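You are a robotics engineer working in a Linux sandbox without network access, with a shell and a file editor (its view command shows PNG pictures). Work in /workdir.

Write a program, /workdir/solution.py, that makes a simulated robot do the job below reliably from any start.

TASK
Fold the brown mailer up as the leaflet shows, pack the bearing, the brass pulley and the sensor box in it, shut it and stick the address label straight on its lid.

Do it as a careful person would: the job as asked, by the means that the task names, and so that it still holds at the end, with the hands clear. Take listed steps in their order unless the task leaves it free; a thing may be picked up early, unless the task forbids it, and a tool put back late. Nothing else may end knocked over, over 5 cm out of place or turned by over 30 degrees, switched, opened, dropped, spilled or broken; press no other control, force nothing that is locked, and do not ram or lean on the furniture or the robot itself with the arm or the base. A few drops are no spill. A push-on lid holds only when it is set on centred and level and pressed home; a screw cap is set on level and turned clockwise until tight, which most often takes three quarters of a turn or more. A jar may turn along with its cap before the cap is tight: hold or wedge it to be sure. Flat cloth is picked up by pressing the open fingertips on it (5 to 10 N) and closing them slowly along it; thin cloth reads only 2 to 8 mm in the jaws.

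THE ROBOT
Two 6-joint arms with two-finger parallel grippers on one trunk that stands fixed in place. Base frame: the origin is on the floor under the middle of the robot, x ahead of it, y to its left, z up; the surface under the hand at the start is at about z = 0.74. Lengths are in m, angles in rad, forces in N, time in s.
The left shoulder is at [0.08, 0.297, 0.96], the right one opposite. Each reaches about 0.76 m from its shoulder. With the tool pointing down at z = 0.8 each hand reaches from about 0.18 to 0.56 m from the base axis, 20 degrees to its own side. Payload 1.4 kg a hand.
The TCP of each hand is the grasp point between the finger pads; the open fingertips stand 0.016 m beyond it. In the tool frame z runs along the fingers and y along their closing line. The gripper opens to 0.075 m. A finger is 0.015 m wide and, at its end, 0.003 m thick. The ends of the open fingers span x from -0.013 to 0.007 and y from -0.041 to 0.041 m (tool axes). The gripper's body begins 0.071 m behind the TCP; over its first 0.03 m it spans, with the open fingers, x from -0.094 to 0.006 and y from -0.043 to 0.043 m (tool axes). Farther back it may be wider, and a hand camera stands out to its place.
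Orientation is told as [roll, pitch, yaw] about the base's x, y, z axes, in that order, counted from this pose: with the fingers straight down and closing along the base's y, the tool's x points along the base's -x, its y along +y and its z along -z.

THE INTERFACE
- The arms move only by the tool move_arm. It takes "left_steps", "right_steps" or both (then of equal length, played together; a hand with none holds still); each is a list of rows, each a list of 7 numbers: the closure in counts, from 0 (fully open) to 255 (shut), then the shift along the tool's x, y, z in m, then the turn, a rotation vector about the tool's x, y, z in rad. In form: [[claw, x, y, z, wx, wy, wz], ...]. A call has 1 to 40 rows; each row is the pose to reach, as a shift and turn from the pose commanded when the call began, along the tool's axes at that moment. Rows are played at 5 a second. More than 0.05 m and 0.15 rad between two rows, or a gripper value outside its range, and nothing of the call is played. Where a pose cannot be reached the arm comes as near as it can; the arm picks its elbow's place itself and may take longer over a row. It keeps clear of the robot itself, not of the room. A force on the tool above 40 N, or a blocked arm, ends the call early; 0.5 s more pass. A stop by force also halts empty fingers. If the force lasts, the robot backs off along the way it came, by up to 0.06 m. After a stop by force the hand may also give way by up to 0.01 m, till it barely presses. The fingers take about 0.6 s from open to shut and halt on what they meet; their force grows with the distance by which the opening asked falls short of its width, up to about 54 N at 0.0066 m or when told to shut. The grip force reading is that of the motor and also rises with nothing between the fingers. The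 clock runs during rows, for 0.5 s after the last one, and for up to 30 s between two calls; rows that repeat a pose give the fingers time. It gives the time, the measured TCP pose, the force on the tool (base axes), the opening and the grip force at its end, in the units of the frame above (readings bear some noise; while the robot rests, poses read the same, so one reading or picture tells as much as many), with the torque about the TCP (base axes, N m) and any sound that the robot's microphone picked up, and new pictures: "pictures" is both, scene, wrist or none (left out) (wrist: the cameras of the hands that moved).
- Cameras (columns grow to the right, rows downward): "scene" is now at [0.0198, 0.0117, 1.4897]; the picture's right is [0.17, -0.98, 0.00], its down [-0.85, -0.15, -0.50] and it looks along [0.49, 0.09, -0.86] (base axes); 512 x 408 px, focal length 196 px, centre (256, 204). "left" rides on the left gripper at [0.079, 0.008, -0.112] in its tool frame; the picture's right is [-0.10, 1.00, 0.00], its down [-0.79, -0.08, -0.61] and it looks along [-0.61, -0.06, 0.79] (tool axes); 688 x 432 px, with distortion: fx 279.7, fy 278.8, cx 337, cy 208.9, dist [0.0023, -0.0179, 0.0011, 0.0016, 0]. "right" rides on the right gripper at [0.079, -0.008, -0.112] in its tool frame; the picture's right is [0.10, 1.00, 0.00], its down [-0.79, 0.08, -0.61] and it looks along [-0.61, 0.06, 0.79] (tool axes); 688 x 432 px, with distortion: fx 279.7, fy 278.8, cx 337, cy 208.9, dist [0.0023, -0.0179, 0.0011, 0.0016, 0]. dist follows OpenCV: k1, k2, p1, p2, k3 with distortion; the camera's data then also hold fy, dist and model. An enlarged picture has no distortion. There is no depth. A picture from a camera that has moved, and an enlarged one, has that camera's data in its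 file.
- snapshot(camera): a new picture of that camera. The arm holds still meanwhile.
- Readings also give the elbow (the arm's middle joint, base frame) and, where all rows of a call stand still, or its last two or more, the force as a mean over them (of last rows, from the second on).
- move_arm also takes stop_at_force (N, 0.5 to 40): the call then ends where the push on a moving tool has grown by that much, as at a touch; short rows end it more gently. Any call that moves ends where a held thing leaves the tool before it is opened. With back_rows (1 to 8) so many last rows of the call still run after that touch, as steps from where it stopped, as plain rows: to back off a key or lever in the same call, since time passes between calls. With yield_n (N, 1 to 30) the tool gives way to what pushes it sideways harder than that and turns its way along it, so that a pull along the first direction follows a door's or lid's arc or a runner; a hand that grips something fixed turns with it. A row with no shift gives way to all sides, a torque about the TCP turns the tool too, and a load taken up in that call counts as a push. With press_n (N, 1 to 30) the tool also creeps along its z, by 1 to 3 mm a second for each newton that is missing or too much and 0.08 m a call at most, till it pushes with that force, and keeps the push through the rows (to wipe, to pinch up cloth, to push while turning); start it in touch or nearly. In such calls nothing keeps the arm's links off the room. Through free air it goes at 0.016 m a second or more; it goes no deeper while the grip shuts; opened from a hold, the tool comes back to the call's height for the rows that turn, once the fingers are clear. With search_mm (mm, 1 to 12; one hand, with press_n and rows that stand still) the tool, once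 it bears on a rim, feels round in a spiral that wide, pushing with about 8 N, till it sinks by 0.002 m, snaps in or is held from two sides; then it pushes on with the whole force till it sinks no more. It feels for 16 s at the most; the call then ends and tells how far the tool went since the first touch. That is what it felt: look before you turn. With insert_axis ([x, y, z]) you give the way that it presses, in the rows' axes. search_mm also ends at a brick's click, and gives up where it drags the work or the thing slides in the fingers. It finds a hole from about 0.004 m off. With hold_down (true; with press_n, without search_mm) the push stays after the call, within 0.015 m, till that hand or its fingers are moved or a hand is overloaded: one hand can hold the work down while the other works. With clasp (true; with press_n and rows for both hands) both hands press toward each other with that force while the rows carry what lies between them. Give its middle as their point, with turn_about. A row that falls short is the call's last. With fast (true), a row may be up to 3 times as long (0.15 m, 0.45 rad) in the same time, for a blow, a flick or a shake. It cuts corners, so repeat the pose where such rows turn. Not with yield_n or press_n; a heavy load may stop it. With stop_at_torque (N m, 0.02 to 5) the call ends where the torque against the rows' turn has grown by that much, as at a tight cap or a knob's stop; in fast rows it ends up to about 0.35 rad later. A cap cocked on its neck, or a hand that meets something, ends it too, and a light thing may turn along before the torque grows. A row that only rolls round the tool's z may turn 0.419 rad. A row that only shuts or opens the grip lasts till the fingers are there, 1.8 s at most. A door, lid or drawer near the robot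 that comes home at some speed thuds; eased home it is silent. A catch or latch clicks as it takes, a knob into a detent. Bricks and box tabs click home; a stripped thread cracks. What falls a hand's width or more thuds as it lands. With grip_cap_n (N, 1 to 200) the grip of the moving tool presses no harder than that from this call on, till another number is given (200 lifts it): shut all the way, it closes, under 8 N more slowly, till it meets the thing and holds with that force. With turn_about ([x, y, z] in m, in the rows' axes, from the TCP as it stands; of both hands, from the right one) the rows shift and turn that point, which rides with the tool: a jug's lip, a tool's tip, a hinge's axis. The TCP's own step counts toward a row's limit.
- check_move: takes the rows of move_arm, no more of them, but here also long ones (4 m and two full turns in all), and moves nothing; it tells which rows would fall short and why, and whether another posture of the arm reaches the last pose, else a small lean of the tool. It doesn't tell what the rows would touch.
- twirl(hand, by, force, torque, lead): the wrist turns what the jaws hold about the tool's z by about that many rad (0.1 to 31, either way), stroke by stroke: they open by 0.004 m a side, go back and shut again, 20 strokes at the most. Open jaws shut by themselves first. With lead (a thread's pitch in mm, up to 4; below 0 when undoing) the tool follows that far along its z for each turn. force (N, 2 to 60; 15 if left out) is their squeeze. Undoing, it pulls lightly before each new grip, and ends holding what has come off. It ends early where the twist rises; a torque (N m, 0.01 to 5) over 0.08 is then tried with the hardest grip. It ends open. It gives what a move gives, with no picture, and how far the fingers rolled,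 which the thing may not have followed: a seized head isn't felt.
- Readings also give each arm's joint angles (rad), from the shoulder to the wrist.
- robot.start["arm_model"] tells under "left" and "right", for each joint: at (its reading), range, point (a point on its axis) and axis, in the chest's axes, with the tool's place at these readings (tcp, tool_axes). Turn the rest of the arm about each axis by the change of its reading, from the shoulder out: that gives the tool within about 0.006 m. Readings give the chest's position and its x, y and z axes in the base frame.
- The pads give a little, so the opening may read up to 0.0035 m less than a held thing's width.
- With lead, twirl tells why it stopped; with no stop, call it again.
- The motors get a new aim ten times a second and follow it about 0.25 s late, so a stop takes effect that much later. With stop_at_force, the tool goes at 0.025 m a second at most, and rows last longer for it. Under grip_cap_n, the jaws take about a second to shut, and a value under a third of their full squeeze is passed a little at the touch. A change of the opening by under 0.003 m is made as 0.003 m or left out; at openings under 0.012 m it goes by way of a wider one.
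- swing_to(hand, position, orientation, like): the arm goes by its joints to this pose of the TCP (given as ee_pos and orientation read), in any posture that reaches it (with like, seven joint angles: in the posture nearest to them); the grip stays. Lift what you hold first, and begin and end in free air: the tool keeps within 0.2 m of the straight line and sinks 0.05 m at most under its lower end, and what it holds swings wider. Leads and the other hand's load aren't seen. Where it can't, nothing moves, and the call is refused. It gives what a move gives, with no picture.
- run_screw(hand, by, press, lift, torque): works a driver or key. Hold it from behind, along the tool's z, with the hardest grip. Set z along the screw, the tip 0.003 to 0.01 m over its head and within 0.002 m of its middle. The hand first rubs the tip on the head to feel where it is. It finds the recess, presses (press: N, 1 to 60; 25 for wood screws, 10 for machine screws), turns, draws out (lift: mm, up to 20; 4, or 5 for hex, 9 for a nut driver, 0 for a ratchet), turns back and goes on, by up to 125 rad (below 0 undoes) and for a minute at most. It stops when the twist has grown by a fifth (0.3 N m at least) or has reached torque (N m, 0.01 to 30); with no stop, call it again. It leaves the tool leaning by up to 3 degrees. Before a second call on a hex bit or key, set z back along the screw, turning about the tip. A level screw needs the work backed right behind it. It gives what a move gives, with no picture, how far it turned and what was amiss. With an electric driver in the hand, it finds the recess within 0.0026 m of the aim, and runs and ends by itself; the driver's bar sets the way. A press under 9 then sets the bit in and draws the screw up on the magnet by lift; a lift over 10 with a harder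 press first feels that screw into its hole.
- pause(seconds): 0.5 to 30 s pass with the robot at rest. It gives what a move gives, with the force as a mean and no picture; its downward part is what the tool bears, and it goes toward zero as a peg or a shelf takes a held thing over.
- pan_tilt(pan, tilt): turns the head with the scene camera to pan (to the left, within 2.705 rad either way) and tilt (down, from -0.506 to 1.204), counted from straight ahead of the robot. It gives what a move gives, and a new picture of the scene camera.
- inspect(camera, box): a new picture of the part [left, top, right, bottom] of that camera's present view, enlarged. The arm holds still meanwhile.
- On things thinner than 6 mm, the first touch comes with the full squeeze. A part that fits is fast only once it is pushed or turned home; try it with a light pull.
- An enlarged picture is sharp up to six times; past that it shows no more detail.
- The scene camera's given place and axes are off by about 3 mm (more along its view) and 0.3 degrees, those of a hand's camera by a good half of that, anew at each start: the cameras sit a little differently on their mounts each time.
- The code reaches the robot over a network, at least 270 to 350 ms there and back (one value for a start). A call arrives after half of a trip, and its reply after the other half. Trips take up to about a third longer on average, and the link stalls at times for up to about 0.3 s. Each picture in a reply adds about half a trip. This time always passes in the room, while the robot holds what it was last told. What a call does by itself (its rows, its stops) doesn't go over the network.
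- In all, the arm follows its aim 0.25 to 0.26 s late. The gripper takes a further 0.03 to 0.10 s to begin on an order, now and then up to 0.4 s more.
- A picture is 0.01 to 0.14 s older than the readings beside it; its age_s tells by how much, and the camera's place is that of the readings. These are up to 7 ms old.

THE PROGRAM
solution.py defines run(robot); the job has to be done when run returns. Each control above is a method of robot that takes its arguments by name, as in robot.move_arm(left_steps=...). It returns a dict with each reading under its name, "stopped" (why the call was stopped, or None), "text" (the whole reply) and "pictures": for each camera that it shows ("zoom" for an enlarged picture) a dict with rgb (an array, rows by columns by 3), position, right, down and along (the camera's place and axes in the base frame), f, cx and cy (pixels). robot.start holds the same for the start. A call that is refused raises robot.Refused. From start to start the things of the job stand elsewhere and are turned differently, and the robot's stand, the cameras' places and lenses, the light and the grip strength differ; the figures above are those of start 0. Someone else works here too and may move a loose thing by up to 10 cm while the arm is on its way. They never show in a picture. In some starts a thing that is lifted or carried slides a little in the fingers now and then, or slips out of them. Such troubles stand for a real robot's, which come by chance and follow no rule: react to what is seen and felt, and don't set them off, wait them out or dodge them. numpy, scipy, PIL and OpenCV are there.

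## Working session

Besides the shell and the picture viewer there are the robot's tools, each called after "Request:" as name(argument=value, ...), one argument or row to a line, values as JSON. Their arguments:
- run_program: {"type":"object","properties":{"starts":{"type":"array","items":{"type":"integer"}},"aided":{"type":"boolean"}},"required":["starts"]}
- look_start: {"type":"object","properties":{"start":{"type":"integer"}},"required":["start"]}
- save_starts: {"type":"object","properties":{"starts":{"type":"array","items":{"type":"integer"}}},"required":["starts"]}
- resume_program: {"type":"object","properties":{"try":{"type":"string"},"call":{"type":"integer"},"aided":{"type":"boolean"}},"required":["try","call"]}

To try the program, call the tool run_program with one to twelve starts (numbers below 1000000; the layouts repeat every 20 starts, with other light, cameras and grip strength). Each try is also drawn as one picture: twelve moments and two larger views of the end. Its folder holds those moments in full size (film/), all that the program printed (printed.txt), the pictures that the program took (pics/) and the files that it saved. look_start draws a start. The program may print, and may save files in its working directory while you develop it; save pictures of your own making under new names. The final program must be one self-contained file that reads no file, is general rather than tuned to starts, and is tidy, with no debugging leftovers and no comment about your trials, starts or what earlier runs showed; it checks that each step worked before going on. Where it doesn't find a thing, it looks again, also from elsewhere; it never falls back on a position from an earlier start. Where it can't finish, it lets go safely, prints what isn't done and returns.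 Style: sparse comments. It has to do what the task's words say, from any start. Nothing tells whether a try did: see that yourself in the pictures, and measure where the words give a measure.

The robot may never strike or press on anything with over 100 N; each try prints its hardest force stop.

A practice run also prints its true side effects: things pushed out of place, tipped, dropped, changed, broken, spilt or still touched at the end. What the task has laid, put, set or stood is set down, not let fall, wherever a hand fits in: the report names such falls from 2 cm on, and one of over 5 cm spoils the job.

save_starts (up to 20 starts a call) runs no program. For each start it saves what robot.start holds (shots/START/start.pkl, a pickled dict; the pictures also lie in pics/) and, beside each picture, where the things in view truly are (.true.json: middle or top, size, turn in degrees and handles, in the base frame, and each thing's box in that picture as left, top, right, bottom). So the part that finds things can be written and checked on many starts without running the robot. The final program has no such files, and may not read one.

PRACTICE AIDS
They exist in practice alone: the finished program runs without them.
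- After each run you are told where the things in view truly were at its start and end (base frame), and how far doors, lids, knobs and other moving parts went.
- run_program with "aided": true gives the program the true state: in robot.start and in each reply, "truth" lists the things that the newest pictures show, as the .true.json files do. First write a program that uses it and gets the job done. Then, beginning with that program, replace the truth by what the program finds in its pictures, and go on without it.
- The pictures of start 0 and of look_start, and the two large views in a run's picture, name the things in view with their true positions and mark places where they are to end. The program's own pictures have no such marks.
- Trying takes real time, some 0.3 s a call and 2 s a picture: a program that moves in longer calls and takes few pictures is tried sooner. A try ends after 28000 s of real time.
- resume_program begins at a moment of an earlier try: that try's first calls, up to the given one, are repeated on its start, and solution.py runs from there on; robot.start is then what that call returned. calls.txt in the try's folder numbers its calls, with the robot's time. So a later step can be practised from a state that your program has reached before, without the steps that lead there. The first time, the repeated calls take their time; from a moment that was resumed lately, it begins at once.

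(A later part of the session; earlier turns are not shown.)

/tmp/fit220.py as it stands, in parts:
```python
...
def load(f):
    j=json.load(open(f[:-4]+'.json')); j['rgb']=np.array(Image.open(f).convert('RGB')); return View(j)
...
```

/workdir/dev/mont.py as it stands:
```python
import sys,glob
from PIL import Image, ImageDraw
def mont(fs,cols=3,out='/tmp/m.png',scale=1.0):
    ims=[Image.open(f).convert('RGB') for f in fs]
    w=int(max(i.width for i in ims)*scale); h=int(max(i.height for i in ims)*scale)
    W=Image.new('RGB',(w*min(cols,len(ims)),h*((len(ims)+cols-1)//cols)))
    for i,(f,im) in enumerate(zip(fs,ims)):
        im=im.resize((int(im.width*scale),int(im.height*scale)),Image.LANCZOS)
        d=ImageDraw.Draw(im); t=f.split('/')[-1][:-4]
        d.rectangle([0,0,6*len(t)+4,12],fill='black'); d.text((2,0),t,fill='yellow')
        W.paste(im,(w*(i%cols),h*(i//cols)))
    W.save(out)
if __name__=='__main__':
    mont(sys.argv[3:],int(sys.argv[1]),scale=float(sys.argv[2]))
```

Request:
run_program(
  starts=[240,242,243,244,245,247,248,250,253,254,256,259],
)

```text
start 240: the program ran to its end; ended at 852 s after 331 calls; force stops 0; side effects: none; picture: runs/107_start240/film.png
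truly, at the start (base frame, m): brown mailer middle [0.318, 0.12, 0.741], turned -90.0 degrees; bearing middle [0.358, 0.442, 0.749], turned 113.0 degrees; brown mailer inside top [0.322, 0.12, 0.743], turned -90.0 degrees; brass pulley middle [0.544, 0.384, 0.753], turned -2.0 degrees; sensor box middle [0.594, 0.257, 0.753], turned -125.0 degrees; address label middle [0.51, -0.261, 0.815], turned -101.0 degrees; brown mailer right wall top middle [0.318, -0.025, 0.741], turned to -0.0 degrees (shut 90.0, open 0.0); brown mailer right outer wall middle [0.318, 0.005, 0.741], turned to -0.0 degrees (shut 90.0, open 0.0); brown mailer right front ear middle [0.242, 0.013, 0.741], turned to -0.0 degrees (shut 90.0, open 0.0); brown mailer left inner wall middle [0.317, 0.294, 0.741], turned to -0.0 degrees (shut 90.0, open 0.0); brown mailer left wall top middle [0.317, 0.265, 0.741], turned to -0.0 degrees (shut 90.0, open 0.0); brown mailer right inner wall middle [0.319, -0.054, 0.741], turned to -0.0 degrees (shut 90.0, open 0.0); brown mailer left outer wall middle [0.317, 0.235, 0.741], turned to -0.0 degrees (shut 90.0, open 0.0); brown mailer left front ear middle [0.24, 0.227, 0.741], turned to -0.0 degrees (shut 90.0, open 0.0); brown mailer right back ear middle [0.395, 0.013, 0.741], turned to 0.0 degrees (shut 90.0, open 0.0); brown mailer left back ear middle [0.394, 0.228, 0.741], turned to 0.0 degrees (shut 90.0, open 0.0)
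truly, at the end (base frame, m): brown mailer middle [0.446, 0.016, 0.741], turned -93.0 degrees; sensor box middle [0.452, 0.042, 0.756], turned -180.0 degrees; address label middle [0.447, -0.001, 0.794], turned -95.0 degrees; label feeder middle [0.553, -0.269, 0.777], turned -101.0 degrees
truly, parts that move: brown mailer right wall top turns from 90 (shut) to 0 (open) degrees: -0 at the start, -0.1 to 120.8 on the way, 89.2 at the end; brown mailer right outer wall turns from 90 (shut) to 0 (open) degrees: -0 at the start, -0 to 91 on the way, 89.5 at the end; brown mailer right front ear turns from 90 (shut) to 0 (open) degrees: -0 at the start, -4.3 to 171.9 on the way, 89.4 at the end; brown mailer left inner wall turns from 90 (shut) to 0 (open) degrees: -0 at the start, -0 to 102 on the way, 96.2 at the end; brown mailer left wall top turns from 90 (shut) to 0 (open) degrees: -0 at the start, -0.1 to 99.7 on the way, 82.9 at the end; brown mailer right inner wall turns from 90 (shut) to 0 (open) degrees: -0 at the start, -0 to 102.1 on the way, 90 at the end; brown mailer left outer wall turns from 90 (shut) to 0 (open) degrees: -0 at the start, -1.7 to 90.6 on the way, 89.5 at the end; brown mailer left front ear turns from 90 (shut) to 0 (open) degrees: -0 at the start, -1.3 to 164.3 on the way, 89.4 at the end
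The mailer is folded, packed, shut and labelled.

start 242: the program ran to its end; ended at 897 s after 349 calls; force stops 0; side effects: none; picture: runs/107_start242/film.png
truly, at the start (base frame, m): brown mailer middle [0.414, 0.085, 0.741], turned 118.0 degrees; bearing middle [0.618, 0.146, 0.749], turned 36.0 degrees; brown mailer inside top [0.41, 0.083, 0.743], turned 118.0 degrees; brass pulley middle [0.481, 0.241, 0.753], turned -58.0 degrees; sensor box middle [0.449, 0.343, 0.753], turned 84.0 degrees; address label middle [0.565, -0.356, 0.815], turned -106.0 degrees; brown mailer tuck flap middle [0.214, -0.024, 0.741], turned to -0.0 degrees (shut 90.0, open 0.0); brown mailer left lid wing middle [0.323, -0.074, 0.741], turned to 0.0 degrees (shut 90.0, open 0.0); brown mailer lid middle [0.278, 0.011, 0.741], turned to -0.0 degrees (shut 90.0, open 0.0); brown mailer back wall middle [0.345, 0.047, 0.741], turned to -0.0 degrees (shut 90.0, open 0.0); brown mailer left back ear middle [0.398, -0.046, 0.741], turned to 0.0 degrees (shut 90.0, open 0.0); brown mailer right lid wing middle [0.232, 0.095, 0.741], turned to 0.0 degrees (shut 90.0, open 0.0); brown mailer right back ear middle [0.295, 0.142, 0.741], turned to 0.0 degrees (shut 90.0, open 0.0); brown mailer left outer wall middle [0.469, -0.017, 0.741], turned to -0.0 degrees (shut 90.0, open 0.0); brown mailer left wall top middle [0.483, -0.043, 0.741], turned to -0.0 degrees (shut 90.0, open 0.0); brown mailer left inner wall middle [0.497, -0.068, 0.741], turned to -0.0 degrees (shut 90.0, open 0.0)
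truly, at the end (base frame, m): brown mailer middle [0.444, 0.016, 0.741], turned -91.0 degrees; sensor box middle [0.446, 0.043, 0.756], turned -1.0 degrees; address label middle [0.446, -0.01, 0.794], turned -91.0 degrees; label feeder middle [0.608, -0.367, 0.777], turned -106.0 degrees
truly, parts that move: brown mailer tuck flap turns from 90 (shut) to 0 (open) degrees: -0 at the start, -0 to 135.6 on the way, 88 at the end; brown mailer left lid wing turns from 90 (shut) to 0 (open) degrees: 0 at the start, -1 to 172 on the way, 103.3 at the end; brown mailer lid turns from 90 (shut) to 0 (open) degrees: -0 at the start, -3.5 to 91.5 on the way, 91.5 at the end; brown mailer back wall turns from 90 (shut) to 0 (open) degrees: -0 at the start, -0.1 to 147.9 on the way, 91.2 at the end; brown mailer left back ear turns from 90 (shut) to 0 (open) degrees: 0 at the start, -23.4 to 172 on the way, 89.4 at the end; brown mailer right lid wing turns from 90 (shut) to 0 (open) degrees: 0 at the start, -28.6 to 156.4 on the way, 88.8 at the end; brown mailer right back ear turns from 90 (shut) to 0 (open) degrees: 0 at the start, -23.4 to 161.4 on the way, 89.4 at the end; brown mailer left outer wall turns from 90 (shut) to 0 (open) degrees: -0 at the start, -0.1 to 90.6 on the way, 89.5 at the end
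The mailer is folded, packed, shut and labelled.

start 243: the program ran to its end; ended at 816 s after 303 calls; force stops 0; side effects: none; picture: runs/107_start243/film.png
truly, at the start (base frame, m): brown mailer middle [0.346, 0.071, 0.741], turned -114.0 degrees; bearing middle [0.549, 0.307, 0.749], turned -101.0 degrees; brown mailer inside top [0.35, 0.07, 0.743], turned -114.0 degrees; brass pulley middle [0.403, 0.308, 0.753], turned -56.0 degrees; sensor box middle [0.528, 0.426, 0.753], turned 89.0 degrees; address label middle [0.527, -0.271, 0.815], turned -124.0 degrees; brown mailer right wall top middle [0.287, -0.061, 0.741], turned to -0.0 degrees (shut 90.0, open 0.0); brown mailer right outer wall middle [0.299, -0.034, 0.741], turned to -0.0 degrees (shut 90.0, open 0.0); brown mailer right inner wall middle [0.275, -0.087, 0.741], turned to -0.0 degrees (shut 90.0, open 0.0); brown mailer right front ear middle [0.233, 0.005, 0.741], turned to -0.0 degrees (shut 90.0, open 0.0); brown mailer right back ear middle [0.372, -0.058, 0.741], turned to 0.0 degrees (shut 90.0, open 0.0); brown mailer front wall middle [0.275, 0.103, 0.741], turned to 0.0 degrees (shut 90.0, open 0.0); brown mailer back wall middle [0.418, 0.039, 0.741], turned to -0.0 degrees (shut 90.0, open 0.0); brown mailer right lid wing middle [0.449, -0.08, 0.741], turned to 0.0 degrees (shut 90.0, open 0.0); brown mailer lid middle [0.487, 0.008, 0.741], turned to -0.0 degrees (shut 90.0, open 0.0); brown mailer left front ear middle [0.32, 0.2, 0.741], turned to -0.0 degrees (shut 90.0, open 0.0)
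truly, at the end (base frame, m): brown mailer middle [0.446, 0.007, 0.741], turned -92.0 degrees; sensor box middle [0.444, 0.032, 0.756], turned -3.0 degrees; address label middle [0.446, -0.019, 0.794], turned -93.0 degrees; label feeder middle [0.563, -0.295, 0.777], turned -124.0 degrees
truly, parts that move: brown mailer right wall top turns from 90 (shut) to 0 (open) degrees: -0 at the start, -0 to 122.5 on the way, 85 at the end; brown mailer right outer wall turns from 90 (shut) to 0 (open) degrees: -0 at the start, -0 to 90.5 on the way, 89.5 at the end; brown mailer right inner wall turns from 90 (shut) to 0 (open) degrees: -0 at the start, -1.3 to 106.2 on the way, 94.2 at the end; brown mailer right front ear turns from 90 (shut) to 0 (open) degrees: -0 at the start, -2.8 to 170.6 on the way, 89.4 at the end; brown mailer right back ear turns from 90 (shut) to 0 (open) degrees: 0 at the start, -21.8 to 159.2 on the way, 89.4 at the end; brown mailer front wall turns from 90 (shut) to 0 (open) degrees: 0 at the start, 0 to 136.8 on the way, 89.2 at the end; brown mailer back wall turns from 90 (shut) to 0 (open) degrees: -0 at the start, -0 to 147.2 on the way, 91.2 at the end; brown mailer right lid wing turns from 90 (shut) to 0 (open) degrees: 0 at the start, -28.1 to 156 on the way, 88.8 at the end
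The mailer is folded, packed, shut and labelled.

start 244: the program ran to its end; ended at 872 s after 324 calls; force stops 0; side effects: none; picture: runs/107_start244/film.png
truly, at the start (base frame, m): brown mailer middle [0.414, 0.144, 0.741], turned -146.0 degrees; bearing middle [0.24, 0.222, 0.749], turned 39.0 degrees; brown mailer inside top [0.416, 0.141, 0.743], turned -146.0 degrees; brass pulley middle [0.338, 0.364, 0.753], turned -146.0 degrees; sensor box middle [0.463, 0.383, 0.753], turned -165.0 degrees; address label middle [0.395, -0.251, 0.815], turned -87.0 degrees; brown mailer right inner wall middle [0.27, 0.046, 0.741], turned to -0.0 degrees (shut 90.0, open 0.0); brown mailer right wall top middle [0.294, 0.063, 0.741], turned to -0.0 degrees (shut 90.0, open 0.0); brown mailer right outer wall middle [0.319, 0.08, 0.741], turned to -0.0 degrees (shut 90.0, open 0.0); brown mailer right back ear middle [0.368, 0.021, 0.741], turned to 0.0 degrees (shut 90.0, open 0.0); brown mailer right front ear middle [0.282, 0.147, 0.741], turned to -0.0 degrees (shut 90.0, open 0.0); brown mailer right lid wing middle [0.422, -0.038, 0.741], turned to 0.0 degrees (shut 90.0, open 0.0); brown mailer back wall middle [0.458, 0.08, 0.741], turned to -0.0 degrees (shut 90.0, open 0.0); brown mailer lid middle [0.501, 0.017, 0.741], turned to -0.0 degrees (shut 90.0, open 0.0); brown mailer front wall middle [0.37, 0.209, 0.741], turned to 0.0 degrees (shut 90.0, open 0.0); brown mailer left front ear middle [0.459, 0.268, 0.741], turned to -0.0 degrees (shut 90.0, open 0.0)
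truly, at the end (base frame, m): brown mailer middle [0.446, 0.023, 0.741], turned -91.0 degrees; sensor box middle [0.446, 0.049, 0.756], turned 178.0 degrees; address label middle [0.439, 0.003, 0.794], turned -93.0 degrees; label feeder middle [0.439, -0.249, 0.777], turned -87.0 degrees
truly, parts that move: brown mailer right inner wall turns from 90 (shut) to 0 (open) degrees: -0 at the start, -0.5 to 99.6 on the way, 87 at the end; brown mailer right wall top turns from 90 (shut) to 0 (open) degrees: -0 at the start, -0 to 129.8 on the way, 92.2 at the end; brown mailer right outer wall turns from 90 (shut) to 0 (open) degrees: -0 at the start, -0 to 90.6 on the way, 89.5 at the end; brown mailer right back ear turns from 90 (shut) to 0 (open) degrees: 0 at the start, -22 to 162 on the way, 89.4 at the end; brown mailer right front ear turns from 90 (shut) to 0 (open) degrees: -0 at the start, -2.9 to 171.5 on the way, 89.4 at the end; brown mailer right lid wing turns from 90 (shut) to 0 (open) degrees: 0 at the start, -28.6 to 159.5 on the way, 88.8 at the end; brown mailer back wall turns from 90 (shut) to 0 (open) degrees: -0 at the start, -0.1 to 147.4 on the way, 91.2 at the end; brown mailer lid turns from 90 (shut) to 0 (open) degrees: -0 at the start, -3.4 to 91.5 on the way, 91.5 at the end
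The mailer is folded, packed, shut and labelled.

start 245: the program ran to its end; ended at 844 s after 322 calls; force stops 0; side effects: none; picture: runs/107_start245/film.png
truly, at the start (base frame, m): brown mailer middle [0.458, -0.097, 0.741], turned -55.0 degrees; bearing middle [0.674, 0.143, 0.749], turned -14.0 degrees; brown mailer inside top [0.461, -0.095, 0.743], turned -55.0 degrees; brass pulley middle [0.557, 0.192, 0.753], turned 25.0 degrees; sensor box middle [0.469, 0.202, 0.753], turned -81.0 degrees; address label middle [0.599, -0.495, 0.815], turned -60.0 degrees; brown mailer front wall middle [0.394, -0.141, 0.741], turned to 0.0 degrees (shut 90.0, open 0.0); brown mailer left front ear middle [0.334, -0.052, 0.741], turned to -0.0 degrees (shut 90.0, open 0.0); brown mailer right front ear middle [0.456, -0.229, 0.741], turned to -0.0 degrees (shut 90.0, open 0.0); brown mailer left outer wall middle [0.392, -0.002, 0.741], turned to -0.0 degrees (shut 90.0, open 0.0); brown mailer right outer wall middle [0.523, -0.191, 0.741], turned to -0.0 degrees (shut 90.0, open 0.0); brown mailer left wall top middle [0.375, 0.022, 0.741], turned to -0.0 degrees (shut 90.0, open 0.0); brown mailer right wall top middle [0.54, -0.216, 0.741], turned to -0.0 degrees (shut 90.0, open 0.0); brown mailer back wall middle [0.522, -0.052, 0.741], turned to -0.0 degrees (shut 90.0, open 0.0); brown mailer left inner wall middle [0.359, 0.046, 0.741], turned to -0.0 degrees (shut 90.0, open 0.0); brown mailer right inner wall middle [0.557, -0.24, 0.741], turned to -0.0 degrees (shut 90.0, open 0.0)
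truly, at the end (base frame, m): brown mailer middle [0.449, 0.018, 0.741], turned -92.0 degrees; sensor box middle [0.451, 0.044, 0.756], turned -2.0 degrees; address label middle [0.441, 0.0, 0.794], turned -92.0 degrees; label feeder middle [0.637, -0.473, 0.777], turned -60.0 degrees
truly, parts that move: brown mailer front wall turns from 90 (shut) to 0 (open) degrees: 0 at the start, 0 to 137.5 on the way, 89.3 at the end; brown mailer left front ear turns from 90 (shut) to 0 (open) degrees: -0 at the start, -2.6 to 169.4 on the way, 89.4 at the end; brown mailer right front ear turns from 90 (shut) to 0 (open) degrees: -0 at the start, -4 to 172 on the way, 89.4 at the end; brown mailer left outer wall turns from 90 (shut) to 0 (open) degrees: -0 at the start, -0.1 to 90.6 on the way, 89.5 at the end; brown mailer right outer wall turns from 90 (shut) to 0 (open) degrees: -0 at the start, -0 to 91.2 on the way, 89.5 at the end; brown mailer left wall top turns from 90 (shut) to 0 (open) degrees: -0 at the start, -0 to 99.7 on the way, 82.1 at the end; brown mailer right wall top turns from 90 (shut) to 0 (open) degrees: -0 at the start, -0 to 129.1 on the way, 91.7 at the end; brown mailer back wall turns from 90 (shut) to 0 (open) degrees: -0 at the start, -0 to 147.3 on the way, 91.2 at the end
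The mailer is folded, packed, shut and labelled.

start 247: the program ran to its end; ended at 819 s after 315 calls; force stops 0; side effects: none; picture: runs/107_start247/film.png
truly, at the start (base frame, m): brown mailer middle [0.345, -0.092, 0.741], turned 57.0 degrees; bearing middle [0.296, 0.19, 0.749], turned 116.0 degrees; brown mailer inside top [0.342, -0.09, 0.743], turned 57.0 degrees; brass pulley middle [0.367, 0.323, 0.753], turned -43.0 degrees; sensor box middle [0.546, 0.285, 0.753], turned 143.0 degrees; address label middle [0.501, -0.348, 0.815], turned -125.0 degrees; brown mailer back wall middle [0.279, -0.05, 0.741], turned to -0.0 degrees (shut 90.0, open 0.0); brown mailer left outer wall middle [0.283, -0.189, 0.741], turned to -0.0 degrees (shut 90.0, open 0.0); brown mailer front wall middle [0.41, -0.134, 0.741], turned to 0.0 degrees (shut 90.0, open 0.0); brown mailer left back ear middle [0.223, -0.141, 0.741], turned to 0.0 degrees (shut 90.0, open 0.0); brown mailer left wall top middle [0.267, -0.214, 0.741], turned to -0.0 degrees (shut 90.0, open 0.0); brown mailer left front ear middle [0.352, -0.224, 0.741], turned to -0.0 degrees (shut 90.0, open 0.0); brown mailer lid middle [0.215, -0.009, 0.741], turned to -0.0 degrees (shut 90.0, open 0.0); brown mailer right outer wall middle [0.407, 0.005, 0.741], turned to -0.0 degrees (shut 90.0, open 0.0); brown mailer right back ear middle [0.338, 0.04, 0.741], turned to 0.0 degrees (shut 90.0, open 0.0); brown mailer right lid wing middle [0.266, 0.073, 0.741], turned to 0.0 degrees (shut 90.0, open 0.0)
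truly, at the end (base frame, m): brown mailer middle [0.442, 0.02, 0.741], turned -92.0 degrees; bearing middle [0.465, -0.015, 0.752], turned 125.0 degrees; brass pulley middle [0.421, -0.016, 0.756], turned -43.0 degrees; sensor box middle [0.446, 0.047, 0.756], turned 177.0 degrees; address label middle [0.443, 0.004, 0.794], turned -91.0 degrees; label feeder middle [0.537, -0.373, 0.777], turned -125.0 degrees
truly, parts that move: brown mailer back wall turns from 90 (shut) to 0 (open) degrees: -0 at the start, -0 to 145.9 on the way, 91.2 at the end; brown mailer left outer wall turns from 90 (shut) to 0 (open) degrees: -0 at the start, -0.1 to 90.6 on the way, 89.5 at the end; brown mailer front wall turns from 90 (shut) to 0 (open) degrees: 0 at the start, 0 to 137.1 on the way, 89.3 at the end; brown mailer left back ear turns from 90 (shut) to 0 (open) degrees: 0 at the start, -18.6 to 172 on the way, 89.4 at the end; brown mailer left wall top turns from 90 (shut) to 0 (open) degrees: -0 at the start, -0 to 99.7 on the way, 94.3 at the end; brown mailer left front ear turns from 90 (shut) to 0 (open) degrees: -0 at the start, -1.6 to 169.1 on the way, 89.4 at the end; brown mailer lid turns from 90 (shut) to 0 (open) degrees: -0 at the start, -3.4 to 91.5 on the way, 91.5 at the end; brown mailer right outer wall turns from 90 (shut) to 0 (open) degrees: -0 at the start, -0.1 to 90.5 on the way, 89.5 at the end
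The mailer is folded, packed, shut and labelled.

start 248: the program ran to its end; ended at 918 s after 354 calls; force stops 0; side effects: none; picture: runs/107_start248/film.png
truly, at the start (base frame, m): brown mailer middle [0.468, -0.035, 0.741], turned -59.0 degrees; bearing middle [0.593, 0.189, 0.749], turned -46.0 degrees; brown mailer inside top [0.471, -0.033, 0.743], turned -59.0 degrees; brass pulley middle [0.581, 0.311, 0.753], turned 48.0 degrees; sensor box middle [0.689, 0.276, 0.753], turned -101.0 degrees; address label middle [0.571, -0.355, 0.815], turned -59.0 degrees; brown mailer front wall middle [0.401, -0.075, 0.741], turned to 0.0 degrees (shut 90.0, open 0.0); brown mailer right front ear middle [0.457, -0.166, 0.741], turned to -0.0 degrees (shut 90.0, open 0.0); brown mailer left front ear middle [0.347, 0.018, 0.741], turned to -0.0 degrees (shut 90.0, open 0.0); brown mailer right outer wall middle [0.527, -0.133, 0.741], turned to -0.0 degrees (shut 90.0, open 0.0); brown mailer left outer wall middle [0.409, 0.064, 0.741], turned to -0.0 degrees (shut 90.0, open 0.0); brown mailer right wall top middle [0.542, -0.159, 0.741], turned to -0.0 degrees (shut 90.0, open 0.0); brown mailer left wall top middle [0.394, 0.09, 0.741], turned to -0.0 degrees (shut 90.0, open 0.0); brown mailer right inner wall middle [0.557, -0.184, 0.741], turned to -0.0 degrees (shut 90.0, open 0.0); brown mailer left inner wall middle [0.379, 0.114, 0.741], turned to -0.0 degrees (shut 90.0, open 0.0); brown mailer back wall middle [0.535, 0.005, 0.741], turned to -0.0 degrees (shut 90.0, open 0.0)
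truly, at the end (base frame, m): brown mailer middle [0.453, 0.015, 0.741], turned -92.0 degrees; sensor box middle [0.455, 0.04, 0.756], turned 178.0 degrees; address label middle [0.449, -0.007, 0.794], turned -93.0 degrees; label feeder middle [0.609, -0.333, 0.777], turned -59.0 degrees
truly, parts that move: brown mailer front wall turns from 90 (shut) to 0 (open) degrees: 0 at the start, 0 to 137.4 on the way, 89.3 at the end; brown mailer right front ear turns from 90 (shut) to 0 (open) degrees: -0 at the start, -6 to 172 on the way, 89.4 at the end; brown mailer left front ear turns from 90 (shut) to 0 (open) degrees: -0 at the start, -1.8 to 169.3 on the way, 89.4 at the end; brown mailer right outer wall turns from 90 (shut) to 0 (open) degrees: -0 at the start, -0 to 90.6 on the way, 89.5 at the end; brown mailer left outer wall turns from 90 (shut) to 0 (open) degrees: -0 at the start, -0.2 to 90.6 on the way, 89.5 at the end; brown mailer right wall top turns from 90 (shut) to 0 (open) degrees: -0 at the start, -0 to 123.9 on the way, 89.9 at the end; brown mailer left wall top turns from 90 (shut) to 0 (open) degrees: -0 at the start, -0 to 99.8 on the way, 81.8 at the end; brown mailer right inner wall turns from 90 (shut) to 0 (open) degrees: -0 at the start, -1.5 to 104.4 on the way, 89.3 at the end
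The mailer is folded, packed, shut and labelled.

start 250: the program ran to its end; ended at 918 s after 355 calls; force stops 0; side effects: none; picture: runs/107_start250/film.png
truly, at the start (base frame, m): brown mailer middle [0.374, 0.086, 0.741], turned 124.0 degrees; bearing middle [0.56, 0.428, 0.749], turned -11.0 degrees; brown mailer inside top [0.37, 0.084, 0.743], turned 124.0 degrees; brass pulley middle [0.284, 0.304, 0.753], turned 104.0 degrees; sensor box middle [0.511, 0.253, 0.753], turned -22.0 degrees; address label middle [0.566, -0.249, 0.815], turned -115.0 degrees; brown mailer lid middle [0.246, -0.001, 0.741], turned to -0.0 degrees (shut 90.0, open 0.0); brown mailer left lid wing middle [0.3, -0.081, 0.741], turned to 0.0 degrees (shut 90.0, open 0.0); brown mailer back wall middle [0.309, 0.042, 0.741], turned to -0.0 degrees (shut 90.0, open 0.0); brown mailer tuck flap middle [0.186, -0.042, 0.741], turned to -0.0 degrees (shut 90.0, open 0.0); brown mailer right inner wall middle [0.276, 0.23, 0.741], turned to 0.0 degrees (shut 90.0, open 0.0); brown mailer left back ear middle [0.371, -0.045, 0.741], turned to 0.0 degrees (shut 90.0, open 0.0); brown mailer right wall top middle [0.292, 0.206, 0.741], turned to 0.0 degrees (shut 90.0, open 0.0); brown mailer right front ear middle [0.376, 0.218, 0.741], turned to -0.0 degrees (shut 90.0, open 0.0); brown mailer right outer wall middle [0.309, 0.181, 0.741], turned to -0.0 degrees (shut 90.0, open 0.0); brown mailer right lid wing middle [0.191, 0.078, 0.741], turned to 0.0 degrees (shut 90.0, open 0.0)
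truly, at the end (base frame, m): brown mailer middle [0.449, 0.014, 0.741], turned -92.0 degrees; sensor box middle [0.449, 0.041, 0.756], turned -1.0 degrees; address label middle [0.448, -0.006, 0.794], turned -92.0 degrees
truly, parts that move: brown mailer lid turns from 90 (shut) to 0 (open) degrees: -0 at the start, -3.7 to 91.5 on the way, 91.4 at the end; brown mailer left lid wing turns from 90 (shut) to 0 (open) degrees: 0 at the start, -0.8 to 172 on the way, 103.3 at the end; brown mailer back wall turns from 90 (shut) to 0 (open) degrees: -0 at the start, -0 to 147.3 on the way, 91.3 at the end; brown mailer tuck flap turns from 90 (shut) to 0 (open) degrees: -0 at the start, -0 to 130.9 on the way, 88.1 at the end; brown mailer right inner wall turns from 90 (shut) to 0 (open) degrees: 0 at the start, -1.1 to 115.3 on the way, 87.2 at the end; brown mailer left back ear turns from 90 (shut) to 0 (open) degrees: 0 at the start, -21.8 to 171.9 on the way, 89.4 at the end; brown mailer right wall top turns from 90 (shut) to 0 (open) degrees: 0 at the start, 0 to 124.6 on the way, 92 at the end; brown mailer right front ear turns from 90 (shut) to 0 (open) degrees: -0 at the start, -8.5 to 169.6 on the way, 89.4 at the end
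The mailer is folded, packed, shut and labelled.

start 253: the program ran to its end; ended at 854 s after 320 calls; force stops 0; side effects: none; picture: runs/107_start253/film.png
truly, at the start (base frame, m): brown mailer middle [0.419, 0.065, 0.741], turned 71.0 degrees; bearing middle [0.544, 0.304, 0.749], turned -10.0 degrees; brown mailer inside top [0.415, 0.066, 0.743], turned 71.0 degrees; brass pulley middle [0.537, 0.387, 0.753], turned 76.0 degrees; sensor box middle [0.458, 0.334, 0.753], turned 86.0 degrees; address label middle [0.375, -0.265, 0.815], turned -124.0 degrees; brown mailer left back ear middle [0.312, -0.013, 0.741], turned to 0.0 degrees (shut 90.0, open 0.0); brown mailer left lid wing middle [0.242, 0.023, 0.741], turned to 0.0 degrees (shut 90.0, open 0.0); brown mailer right lid wing middle [0.303, 0.205, 0.741], turned to 0.0 degrees (shut 90.0, open 0.0); brown mailer left wall top middle [0.373, -0.073, 0.741], turned to -0.0 degrees (shut 90.0, open 0.0); brown mailer left inner wall middle [0.364, -0.1, 0.741], turned to 0.0 degrees (shut 90.0, open 0.0); brown mailer left outer wall middle [0.383, -0.044, 0.741], turned to -0.0 degrees (shut 90.0, open 0.0); brown mailer right back ear middle [0.381, 0.191, 0.741], turned to 0.0 degrees (shut 90.0, open 0.0); brown mailer back wall middle [0.345, 0.089, 0.741], turned to -0.0 degrees (shut 90.0, open 0.0); brown mailer lid middle [0.273, 0.114, 0.741], turned to -0.0 degrees (shut 90.0, open 0.0); brown mailer right inner wall middle [0.474, 0.229, 0.741], turned to -0.0 degrees (shut 90.0, open 0.0)
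truly, at the end (base frame, m): brown mailer middle [0.447, 0.018, 0.741], turned -92.0 degrees; sensor box middle [0.448, 0.048, 0.756], turned -3.0 degrees; address label middle [0.447, -0.004, 0.794], turned -92.0 degrees; label feeder middle [0.412, -0.29, 0.777], turned -124.0 degrees
truly, parts that move: brown mailer left back ear turns from 90 (shut) to 0 (open) degrees: 0 at the start, -17.2 to 170.8 on the way, 89.4 at the end; brown mailer left lid wing turns from 90 (shut) to 0 (open) degrees: 0 at the start, -1.2 to 172 on the way, 103.3 at the end; brown mailer right lid wing turns from 90 (shut) to 0 (open) degrees: 0 at the start, -25.2 to 153.8 on the way, 88.8 at the end; brown mailer left wall top turns from 90 (shut) to 0 (open) degrees: -0 at the start, -0 to 99.7 on the way, 94.4 at the end; brown mailer left inner wall turns from 90 (shut) to 0 (open) degrees: 0 at the start, 0 to 105.7 on the way, 84.8 at the end; brown mailer left outer wall turns from 90 (shut) to 0 (open) degrees: -0 at the start, -0.1 to 90.5 on the way, 89.5 at the end; brown mailer right back ear turns from 90 (shut) to 0 (open) degrees: 0 at the start, -17.2 to 156.9 on the way, 89.4 at the end; brown mailer back wall turns from 90 (shut) to 0 (open) degrees: -0 at the start, -0 to 145.3 on the way, 91.2 at the end
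The mailer is folded, packed, shut and labelled.

start 254: the program ran to its end; ended at 953 s after 368 calls; force stops 0; side effects: none; picture: runs/107_start254/film.png
truly, at the start (base frame, m): brown mailer middle [0.405, 0.072, 0.741], turned -100.0 degrees; bearing middle [0.554, 0.196, 0.749], turned 71.0 degrees; brown mailer inside top [0.409, 0.071, 0.743], turned -100.0 degrees; brass pulley middle [0.652, 0.13, 0.753], turned -85.0 degrees; sensor box middle [0.675, 0.307, 0.753], turned -151.0 degrees; address label middle [0.631, -0.308, 0.815], turned -91.0 degrees; brown mailer left front ear middle [0.349, 0.191, 0.741], turned to -0.0 degrees (shut 90.0, open 0.0); brown mailer left wall top middle [0.431, 0.214, 0.741], turned to -0.0 degrees (shut 90.0, open 0.0); brown mailer left outer wall middle [0.425, 0.185, 0.741], turned to -0.0 degrees (shut 90.0, open 0.0); brown mailer left inner wall middle [0.436, 0.243, 0.741], turned to -0.0 degrees (shut 90.0, open 0.0); brown mailer right inner wall middle [0.374, -0.1, 0.741], turned to 0.0 degrees (shut 90.0, open 0.0); brown mailer right wall top middle [0.38, -0.071, 0.741], turned to -0.0 degrees (shut 90.0, open 0.0); brown mailer right front ear middle [0.311, -0.021, 0.741], turned to -0.0 degrees (shut 90.0, open 0.0); brown mailer front wall middle [0.329, 0.085, 0.741], turned to 0.0 degrees (shut 90.0, open 0.0); brown mailer right outer wall middle [0.385, -0.042, 0.741], turned to -0.0 degrees (shut 90.0, open 0.0); brown mailer left back ear middle [0.499, 0.164, 0.741], turned to 0.0 degrees (shut 90.0, open 0.0)
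truly, at the end (base frame, m): brown mailer middle [0.445, 0.012, 0.741], turned -91.0 degrees; sensor box middle [0.446, 0.037, 0.756], turned 179.0 degrees; address label middle [0.443, -0.009, 0.794], turned -92.0 degrees
truly, parts that move: brown mailer left front ear turns from 90 (shut) to 0 (open) degrees: -0 at the start, -1.4 to 171.2 on the way, 89.4 at the end; brown mailer left wall top turns from 90 (shut) to 0 (open) degrees: -0 at the start, -0 to 99.7 on the way, 81.5 at the end; brown mailer left outer wall turns from 90 (shut) to 0 (open) degrees: -0 at the start, -0.1 to 90.7 on the way, 89.5 at the end; brown mailer left inner wall turns from 90 (shut) to 0 (open) degrees: -0 at the start, -0 to 106.1 on the way, 97.7 at the end; brown mailer right inner wall turns from 90 (shut) to 0 (open) degrees: 0 at the start, -1.2 to 115.9 on the way, 85.7 at the end; brown mailer right wall top turns from 90 (shut) to 0 (open) degrees: -0 at the start, -0 to 128.3 on the way, 93.5 at the end; brown mailer right front ear turns from 90 (shut) to 0 (open) degrees: -0 at the start, -4.8 to 171.3 on the way, 89.4 at the end; brown mailer front wall turns from 90 (shut) to 0 (open) degrees: 0 at the start, 0 to 137.1 on the way, 89.3 at the end
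The mailer is folded, packed, shut and labelled.

start 256: the program ran to its end; ended at 918 s after 336 calls; force stops 1, the hardest at 40 N; side effects: none; picture: runs/107_start256/film.png
truly, at the start (base frame, m): brown mailer middle [0.447, 0.128, 0.741], turned 160.0 degrees; bearing middle [0.312, 0.414, 0.749], turned 55.0 degrees; brown mailer inside top [0.445, 0.124, 0.743], turned 160.0 degrees; brass pulley middle [0.397, 0.369, 0.753], turned -112.0 degrees; sensor box middle [0.495, 0.354, 0.753], turned -60.0 degrees; address label middle [0.408, -0.206, 0.815], turned -123.0 degrees; brown mailer right lid wing middle [0.303, 0.015, 0.741], turned to 0.0 degrees (shut 90.0, open 0.0); brown mailer right back ear middle [0.32, 0.093, 0.741], turned to 0.0 degrees (shut 90.0, open 0.0); brown mailer lid middle [0.393, -0.017, 0.741], turned to -0.0 degrees (shut 90.0, open 0.0); brown mailer tuck flap middle [0.368, -0.085, 0.741], turned to -0.0 degrees (shut 90.0, open 0.0); brown mailer back wall middle [0.42, 0.054, 0.741], turned to -0.0 degrees (shut 90.0, open 0.0); brown mailer right front ear middle [0.372, 0.237, 0.741], turned to -0.0 degrees (shut 90.0, open 0.0); brown mailer right outer wall middle [0.339, 0.168, 0.741], turned to -0.0 degrees (shut 90.0, open 0.0); brown mailer right wall top middle [0.311, 0.178, 0.741], turned to -0.0 degrees (shut 90.0, open 0.0); brown mailer right inner wall middle [0.283, 0.188, 0.741], turned to -0.0 degrees (shut 90.0, open 0.0); brown mailer left lid wing middle [0.483, -0.051, 0.741], turned to 0.0 degrees (shut 90.0, open 0.0)
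truly, at the end (base frame, m): brown mailer middle [0.453, 0.016, 0.741], turned -93.0 degrees; sensor box middle [0.453, 0.039, 0.756], turned -4.0 degrees; address label middle [0.45, 0.001, 0.794], turned -91.0 degrees; label feeder middle [0.445, -0.23, 0.777], turned -123.0 degrees
truly, parts that move: brown mailer right lid wing turns from 90 (shut) to 0 (open) degrees: 0 at the start, -28.1 to 157.5 on the way, 88.8 at the end; brown mailer right back ear turns from 90 (shut) to 0 (open) degrees: 0 at the start, -22.2 to 162.3 on the way, 89.4 at the end; brown mailer lid turns from 90 (shut) to 0 (open) degrees: -0 at the start, -3 to 91.5 on the way, 91.5 at the end; brown mailer tuck flap turns from 90 (shut) to 0 (open) degrees: -0 at the start, -0.6 to 112.9 on the way, 88 at the end; brown mailer back wall turns from 90 (shut) to 0 (open) degrees: -0 at the start, -0.1 to 147.3 on the way, 91.2 at the end; brown mailer right front ear turns from 90 (shut) to 0 (open) degrees: -0 at the start, -7.3 to 172 on the way, 89.4 at the end; brown mailer right outer wall turns from 90 (shut) to 0 (open) degrees: -0 at the start, -0 to 90.6 on the way, 89.5 at the end; brown mailer right wall top turns from 90 (shut) to 0 (open) degrees: -0 at the start, -0.4 to 122.4 on the way, 88.8 at the end
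The mailer is folded, packed, shut and labelled.

start 259: the program ran to its end; ended at 829 s after 319 calls; force stops 0; side effects: none; picture: runs/107_start259/film.png
truly, at the start (base frame, m): brown mailer middle [0.434, -0.057, 0.741], turned -99.0 degrees; bearing middle [0.551, 0.275, 0.749], turned 12.0 degrees; brown mailer inside top [0.438, -0.058, 0.743], turned -99.0 degrees; brass pulley middle [0.432, 0.259, 0.753], turned -34.0 degrees; sensor box middle [0.557, 0.128, 0.753], turned 171.0 degrees; address label middle [0.53, -0.34, 0.815], turned -106.0 degrees; brown mailer right front ear middle [0.342, -0.151, 0.741], turned to -0.0 degrees (shut 90.0, open 0.0); brown mailer right outer wall middle [0.416, -0.171, 0.741], turned to -0.0 degrees (shut 90.0, open 0.0); brown mailer right wall top middle [0.411, -0.2, 0.741], turned to -0.0 degrees (shut 90.0, open 0.0); brown mailer right inner wall middle [0.407, -0.229, 0.741], turned to -0.0 degrees (shut 90.0, open 0.0); brown mailer front wall middle [0.358, -0.045, 0.741], turned to 0.0 degrees (shut 90.0, open 0.0); brown mailer right back ear middle [0.493, -0.175, 0.741], turned to 0.0 degrees (shut 90.0, open 0.0); brown mailer back wall middle [0.512, -0.069, 0.741], turned to -0.0 degrees (shut 90.0, open 0.0); brown mailer right lid wing middle [0.572, -0.177, 0.741], turned to 0.0 degrees (shut 90.0, open 0.0); brown mailer left front ear middle [0.376, 0.061, 0.741], turned to -0.0 degrees (shut 90.0, open 0.0); brown mailer left outer wall middle [0.453, 0.057, 0.741], turned to -0.0 degrees (shut 90.0, open 0.0)
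truly, at the end (base frame, m): brown mailer middle [0.447, 0.014, 0.741], turned -91.0 degrees; sensor box middle [0.45, 0.044, 0.756], turned 178.0 degrees; address label middle [0.447, -0.004, 0.794], turned -92.0 degrees; label feeder middle [0.572, -0.352, 0.777], turned -106.0 degrees
truly, parts that move: brown mailer right front ear turns from 90 (shut) to 0 (open) degrees: -0 at the start, -3.8 to 166.5 on the way, 89.4 at the end; brown mailer right outer wall turns from 90 (shut) to 0 (open) degrees: -0 at the start, -0 to 90.5 on the way, 89.5 at the end; brown mailer right wall top turns from 90 (shut) to 0 (open) degrees: -0 at the start, -0 to 128.2 on the way, 92.1 at the end; brown mailer right inner wall turns from 90 (shut) to 0 (open) degrees: -0 at the start, -0 to 117 on the way, 87.1 at the end; brown mailer front wall turns from 90 (shut) to 0 (open) degrees: 0 at the start, 0 to 139 on the way, 89.3 at the end; brown mailer right back ear turns from 90 (shut) to 0 (open) degrees: 0 at the start, -17.6 to 163.7 on the way, 89.4 at the end; brown mailer back wall turns from 90 (shut) to 0 (open) degrees: -0 at the start, -0 to 145.5 on the way, 91.2 at the end; brown mailer right lid wing turns from 90 (shut) to 0 (open) degrees: 0 at the start, -26.3 to 154.3 on the way, 88.8 at the end
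The mailer is folded, packed, shut and labelled.
```

```bash
cd /workdir && cmp solution.py runs/107_start240/solution.py && echo same && cat > /tmp/pick.py <<'E'
import glob,json,numpy as np
from PIL import Image, ImageDraw
ends,packs=[],[]
for d in sorted(glob.glob('runs/107_start*')):
    P=sorted(f for f in glob.glob(d+'/pics/*.png'))
    snaps=[i for i,f in enumerate(P) if f.endswith('_left.png') and f.replace('_left','_right') not in P]
    Z=[(i,f,json.load(open(f[:-4]+'.json'))['f']) for i,f in enumerate(P) if 'zoom' in f]
    after=[z for z in Z if z[0]>snaps[-1]]
    packs.append((d[-3:],after[2][1])); ends.append((d[-3:],Z[-1][1]))
    print(d[-3:],'hand snapshots',[P[i].split('/')[-1][:3] for i in snaps])
for name,L in (('pack',packs),('end',ends)):
    W=Image.new('RGB',(4*400,3*319))
    for k,(t,f) in enumerate(L):
        im=Image.open(f).convert('RGB').resize((400,319),Image.LANCZOS); ImageDraw.Draw(im).text((4,2),t,fill='yellow'); W.paste(im,(400*(k%4),319*(k//4)))
    W.save('/tmp/%s107.png'%name)
E
python3 /tmp/pick.py
```

```text
same
240 hand snapshots ['028', '036', '214', '241', '248', '253', '281']
242 hand snapshots ['021', '039', '233', '258', '302']
243 hand snapshots ['021', '205', '230', '258']
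244 hand snapshots ['022', '039', '056', '226', '252', '278']
245 hand snapshots ['024', '042', '060', '233', '261', '286']
247 hand snapshots ['022', '213', '240', '267']
248 hand snapshots ['021', '038', '055', '073', '090', '262', '289', '316']
250 hand snapshots ['026', '043', '254', '281', '308', '313']
253 hand snapshots ['022', '223', '251', '277']
254 hand snapshots ['023', '040', '057', '241', '255', '270', '296', '323']
256 hand snapshots ['021', '038', '238', '265', '289']
259 hand snapshots ['021', '039', '223', '248', '275']
```

View /tmp/pack107.png

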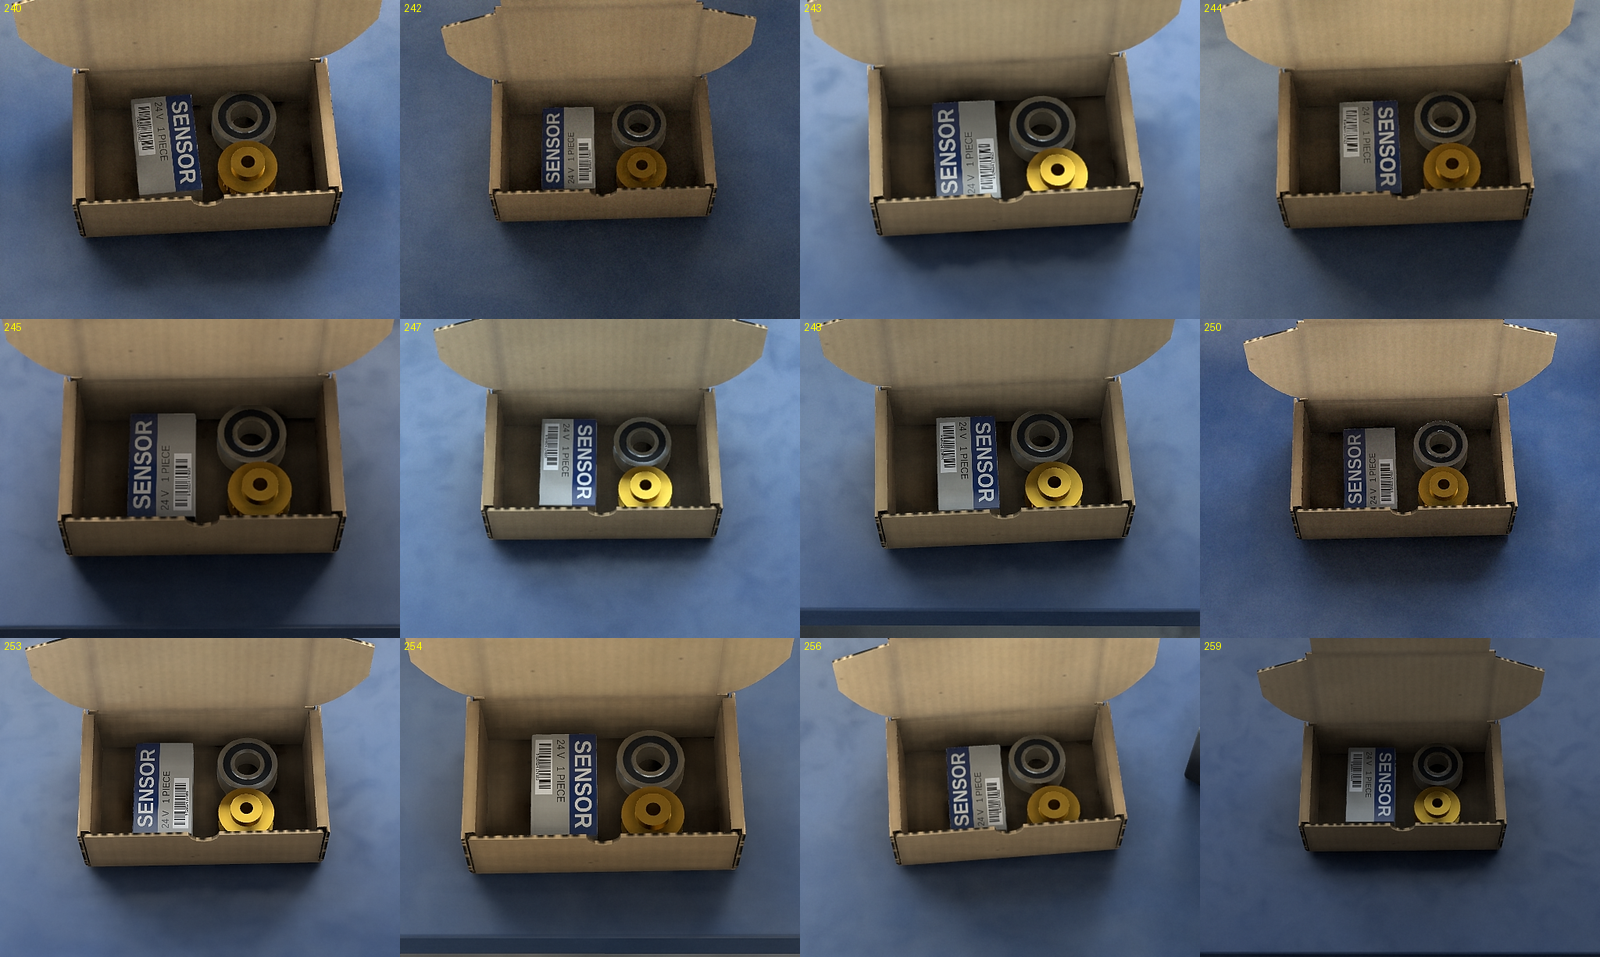

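View /tmp/end107.png

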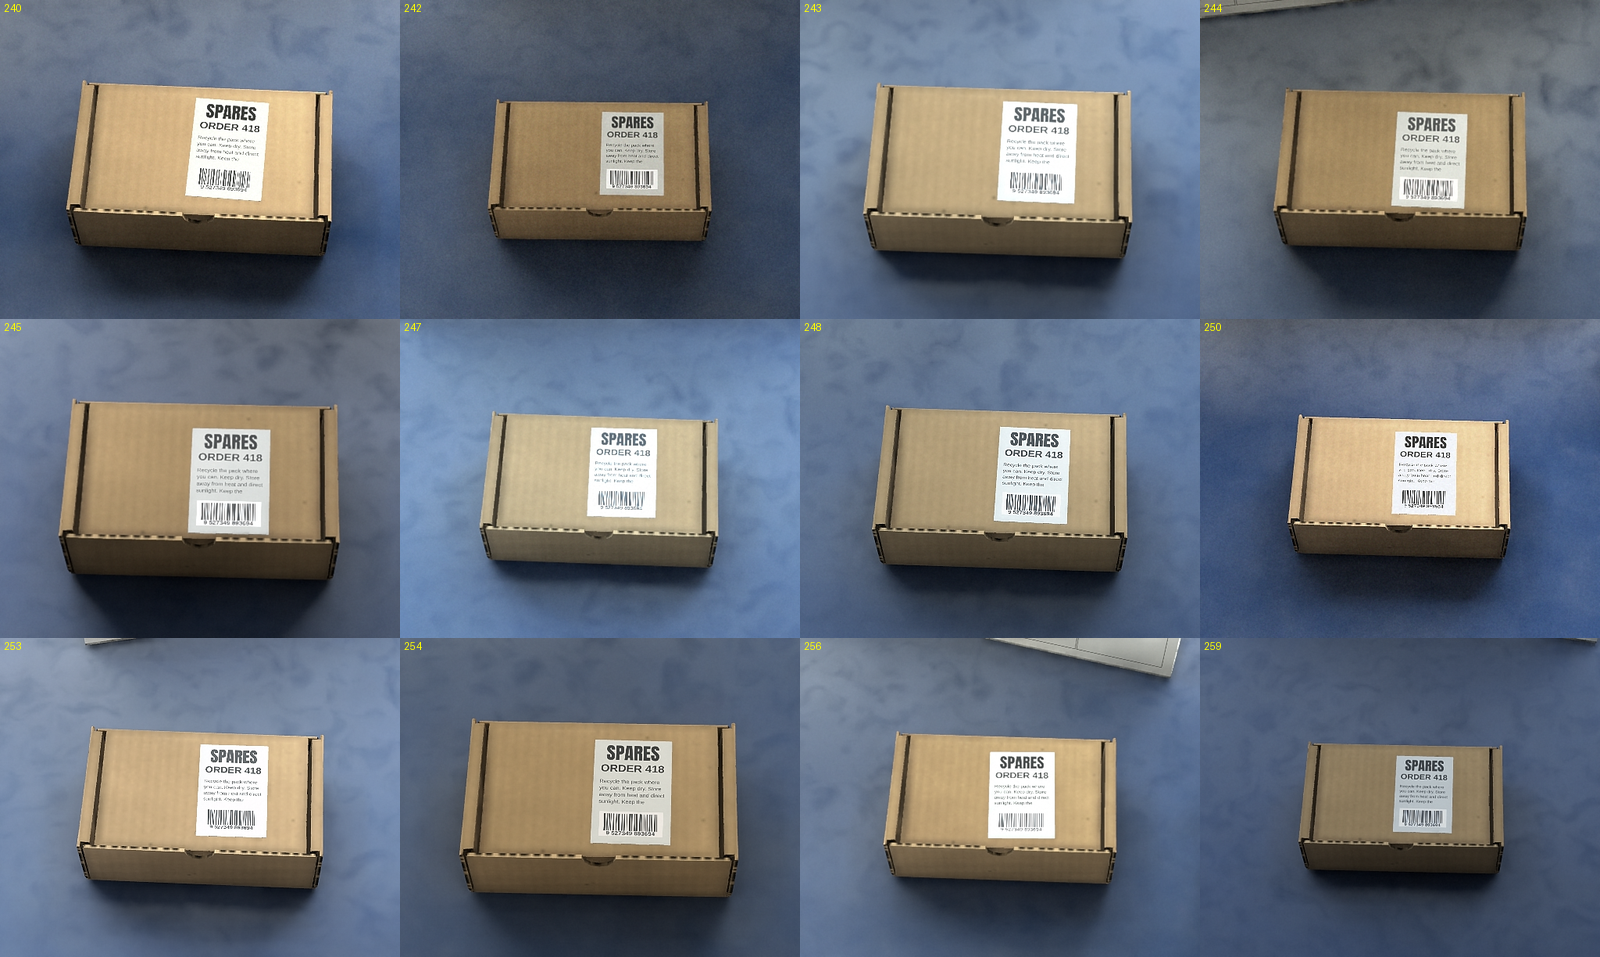

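```bash
cd /workdir && for x in "254 238 272" "242 256 303" "248 50 104" "240 239 256" "250 306 315"; do set -- $x; echo "$1: $(ls runs/107_start$1/pics | grep png | awk -F_ -v a=$2 -v b=$3 '$1+0>=a && $1+0<=b' | sed 's/.png//' | tr '\n' ' ')"; done; python3 dev/mont.py 5 0.5 runs/107_start254/pics/{241,255,270}_left.png runs/107_start250/pics/{308,313}_left.png runs/107_start248/pics/{021,038,055,073,090}_left.png runs/107_start240/pics/{241,248,253}_left.png runs/107_start242/pics/{258,302}_left.png
```

```text
254: 241_left 250_zoom 251_zoom 255_left 266_zoom 270_left 
242: 258_left 267_zoom 279_zoom 280_zoom 281_zoom 282_zoom 283_zoom 284_zoom 285_zoom 286_zoom 287_zoom 289_zoom 290_zoom 291_zoom 292_zoom 293_zoom 294_zoom 295_zoom 302_left 
248: 050_zoom 055_left 068_zoom 073_left 086_zoom 090_left 
240: 241_left 243_zoom 244_zoom 248_left 250_zoom 253_left 
250: 308_left 310_zoom 313_left 
```

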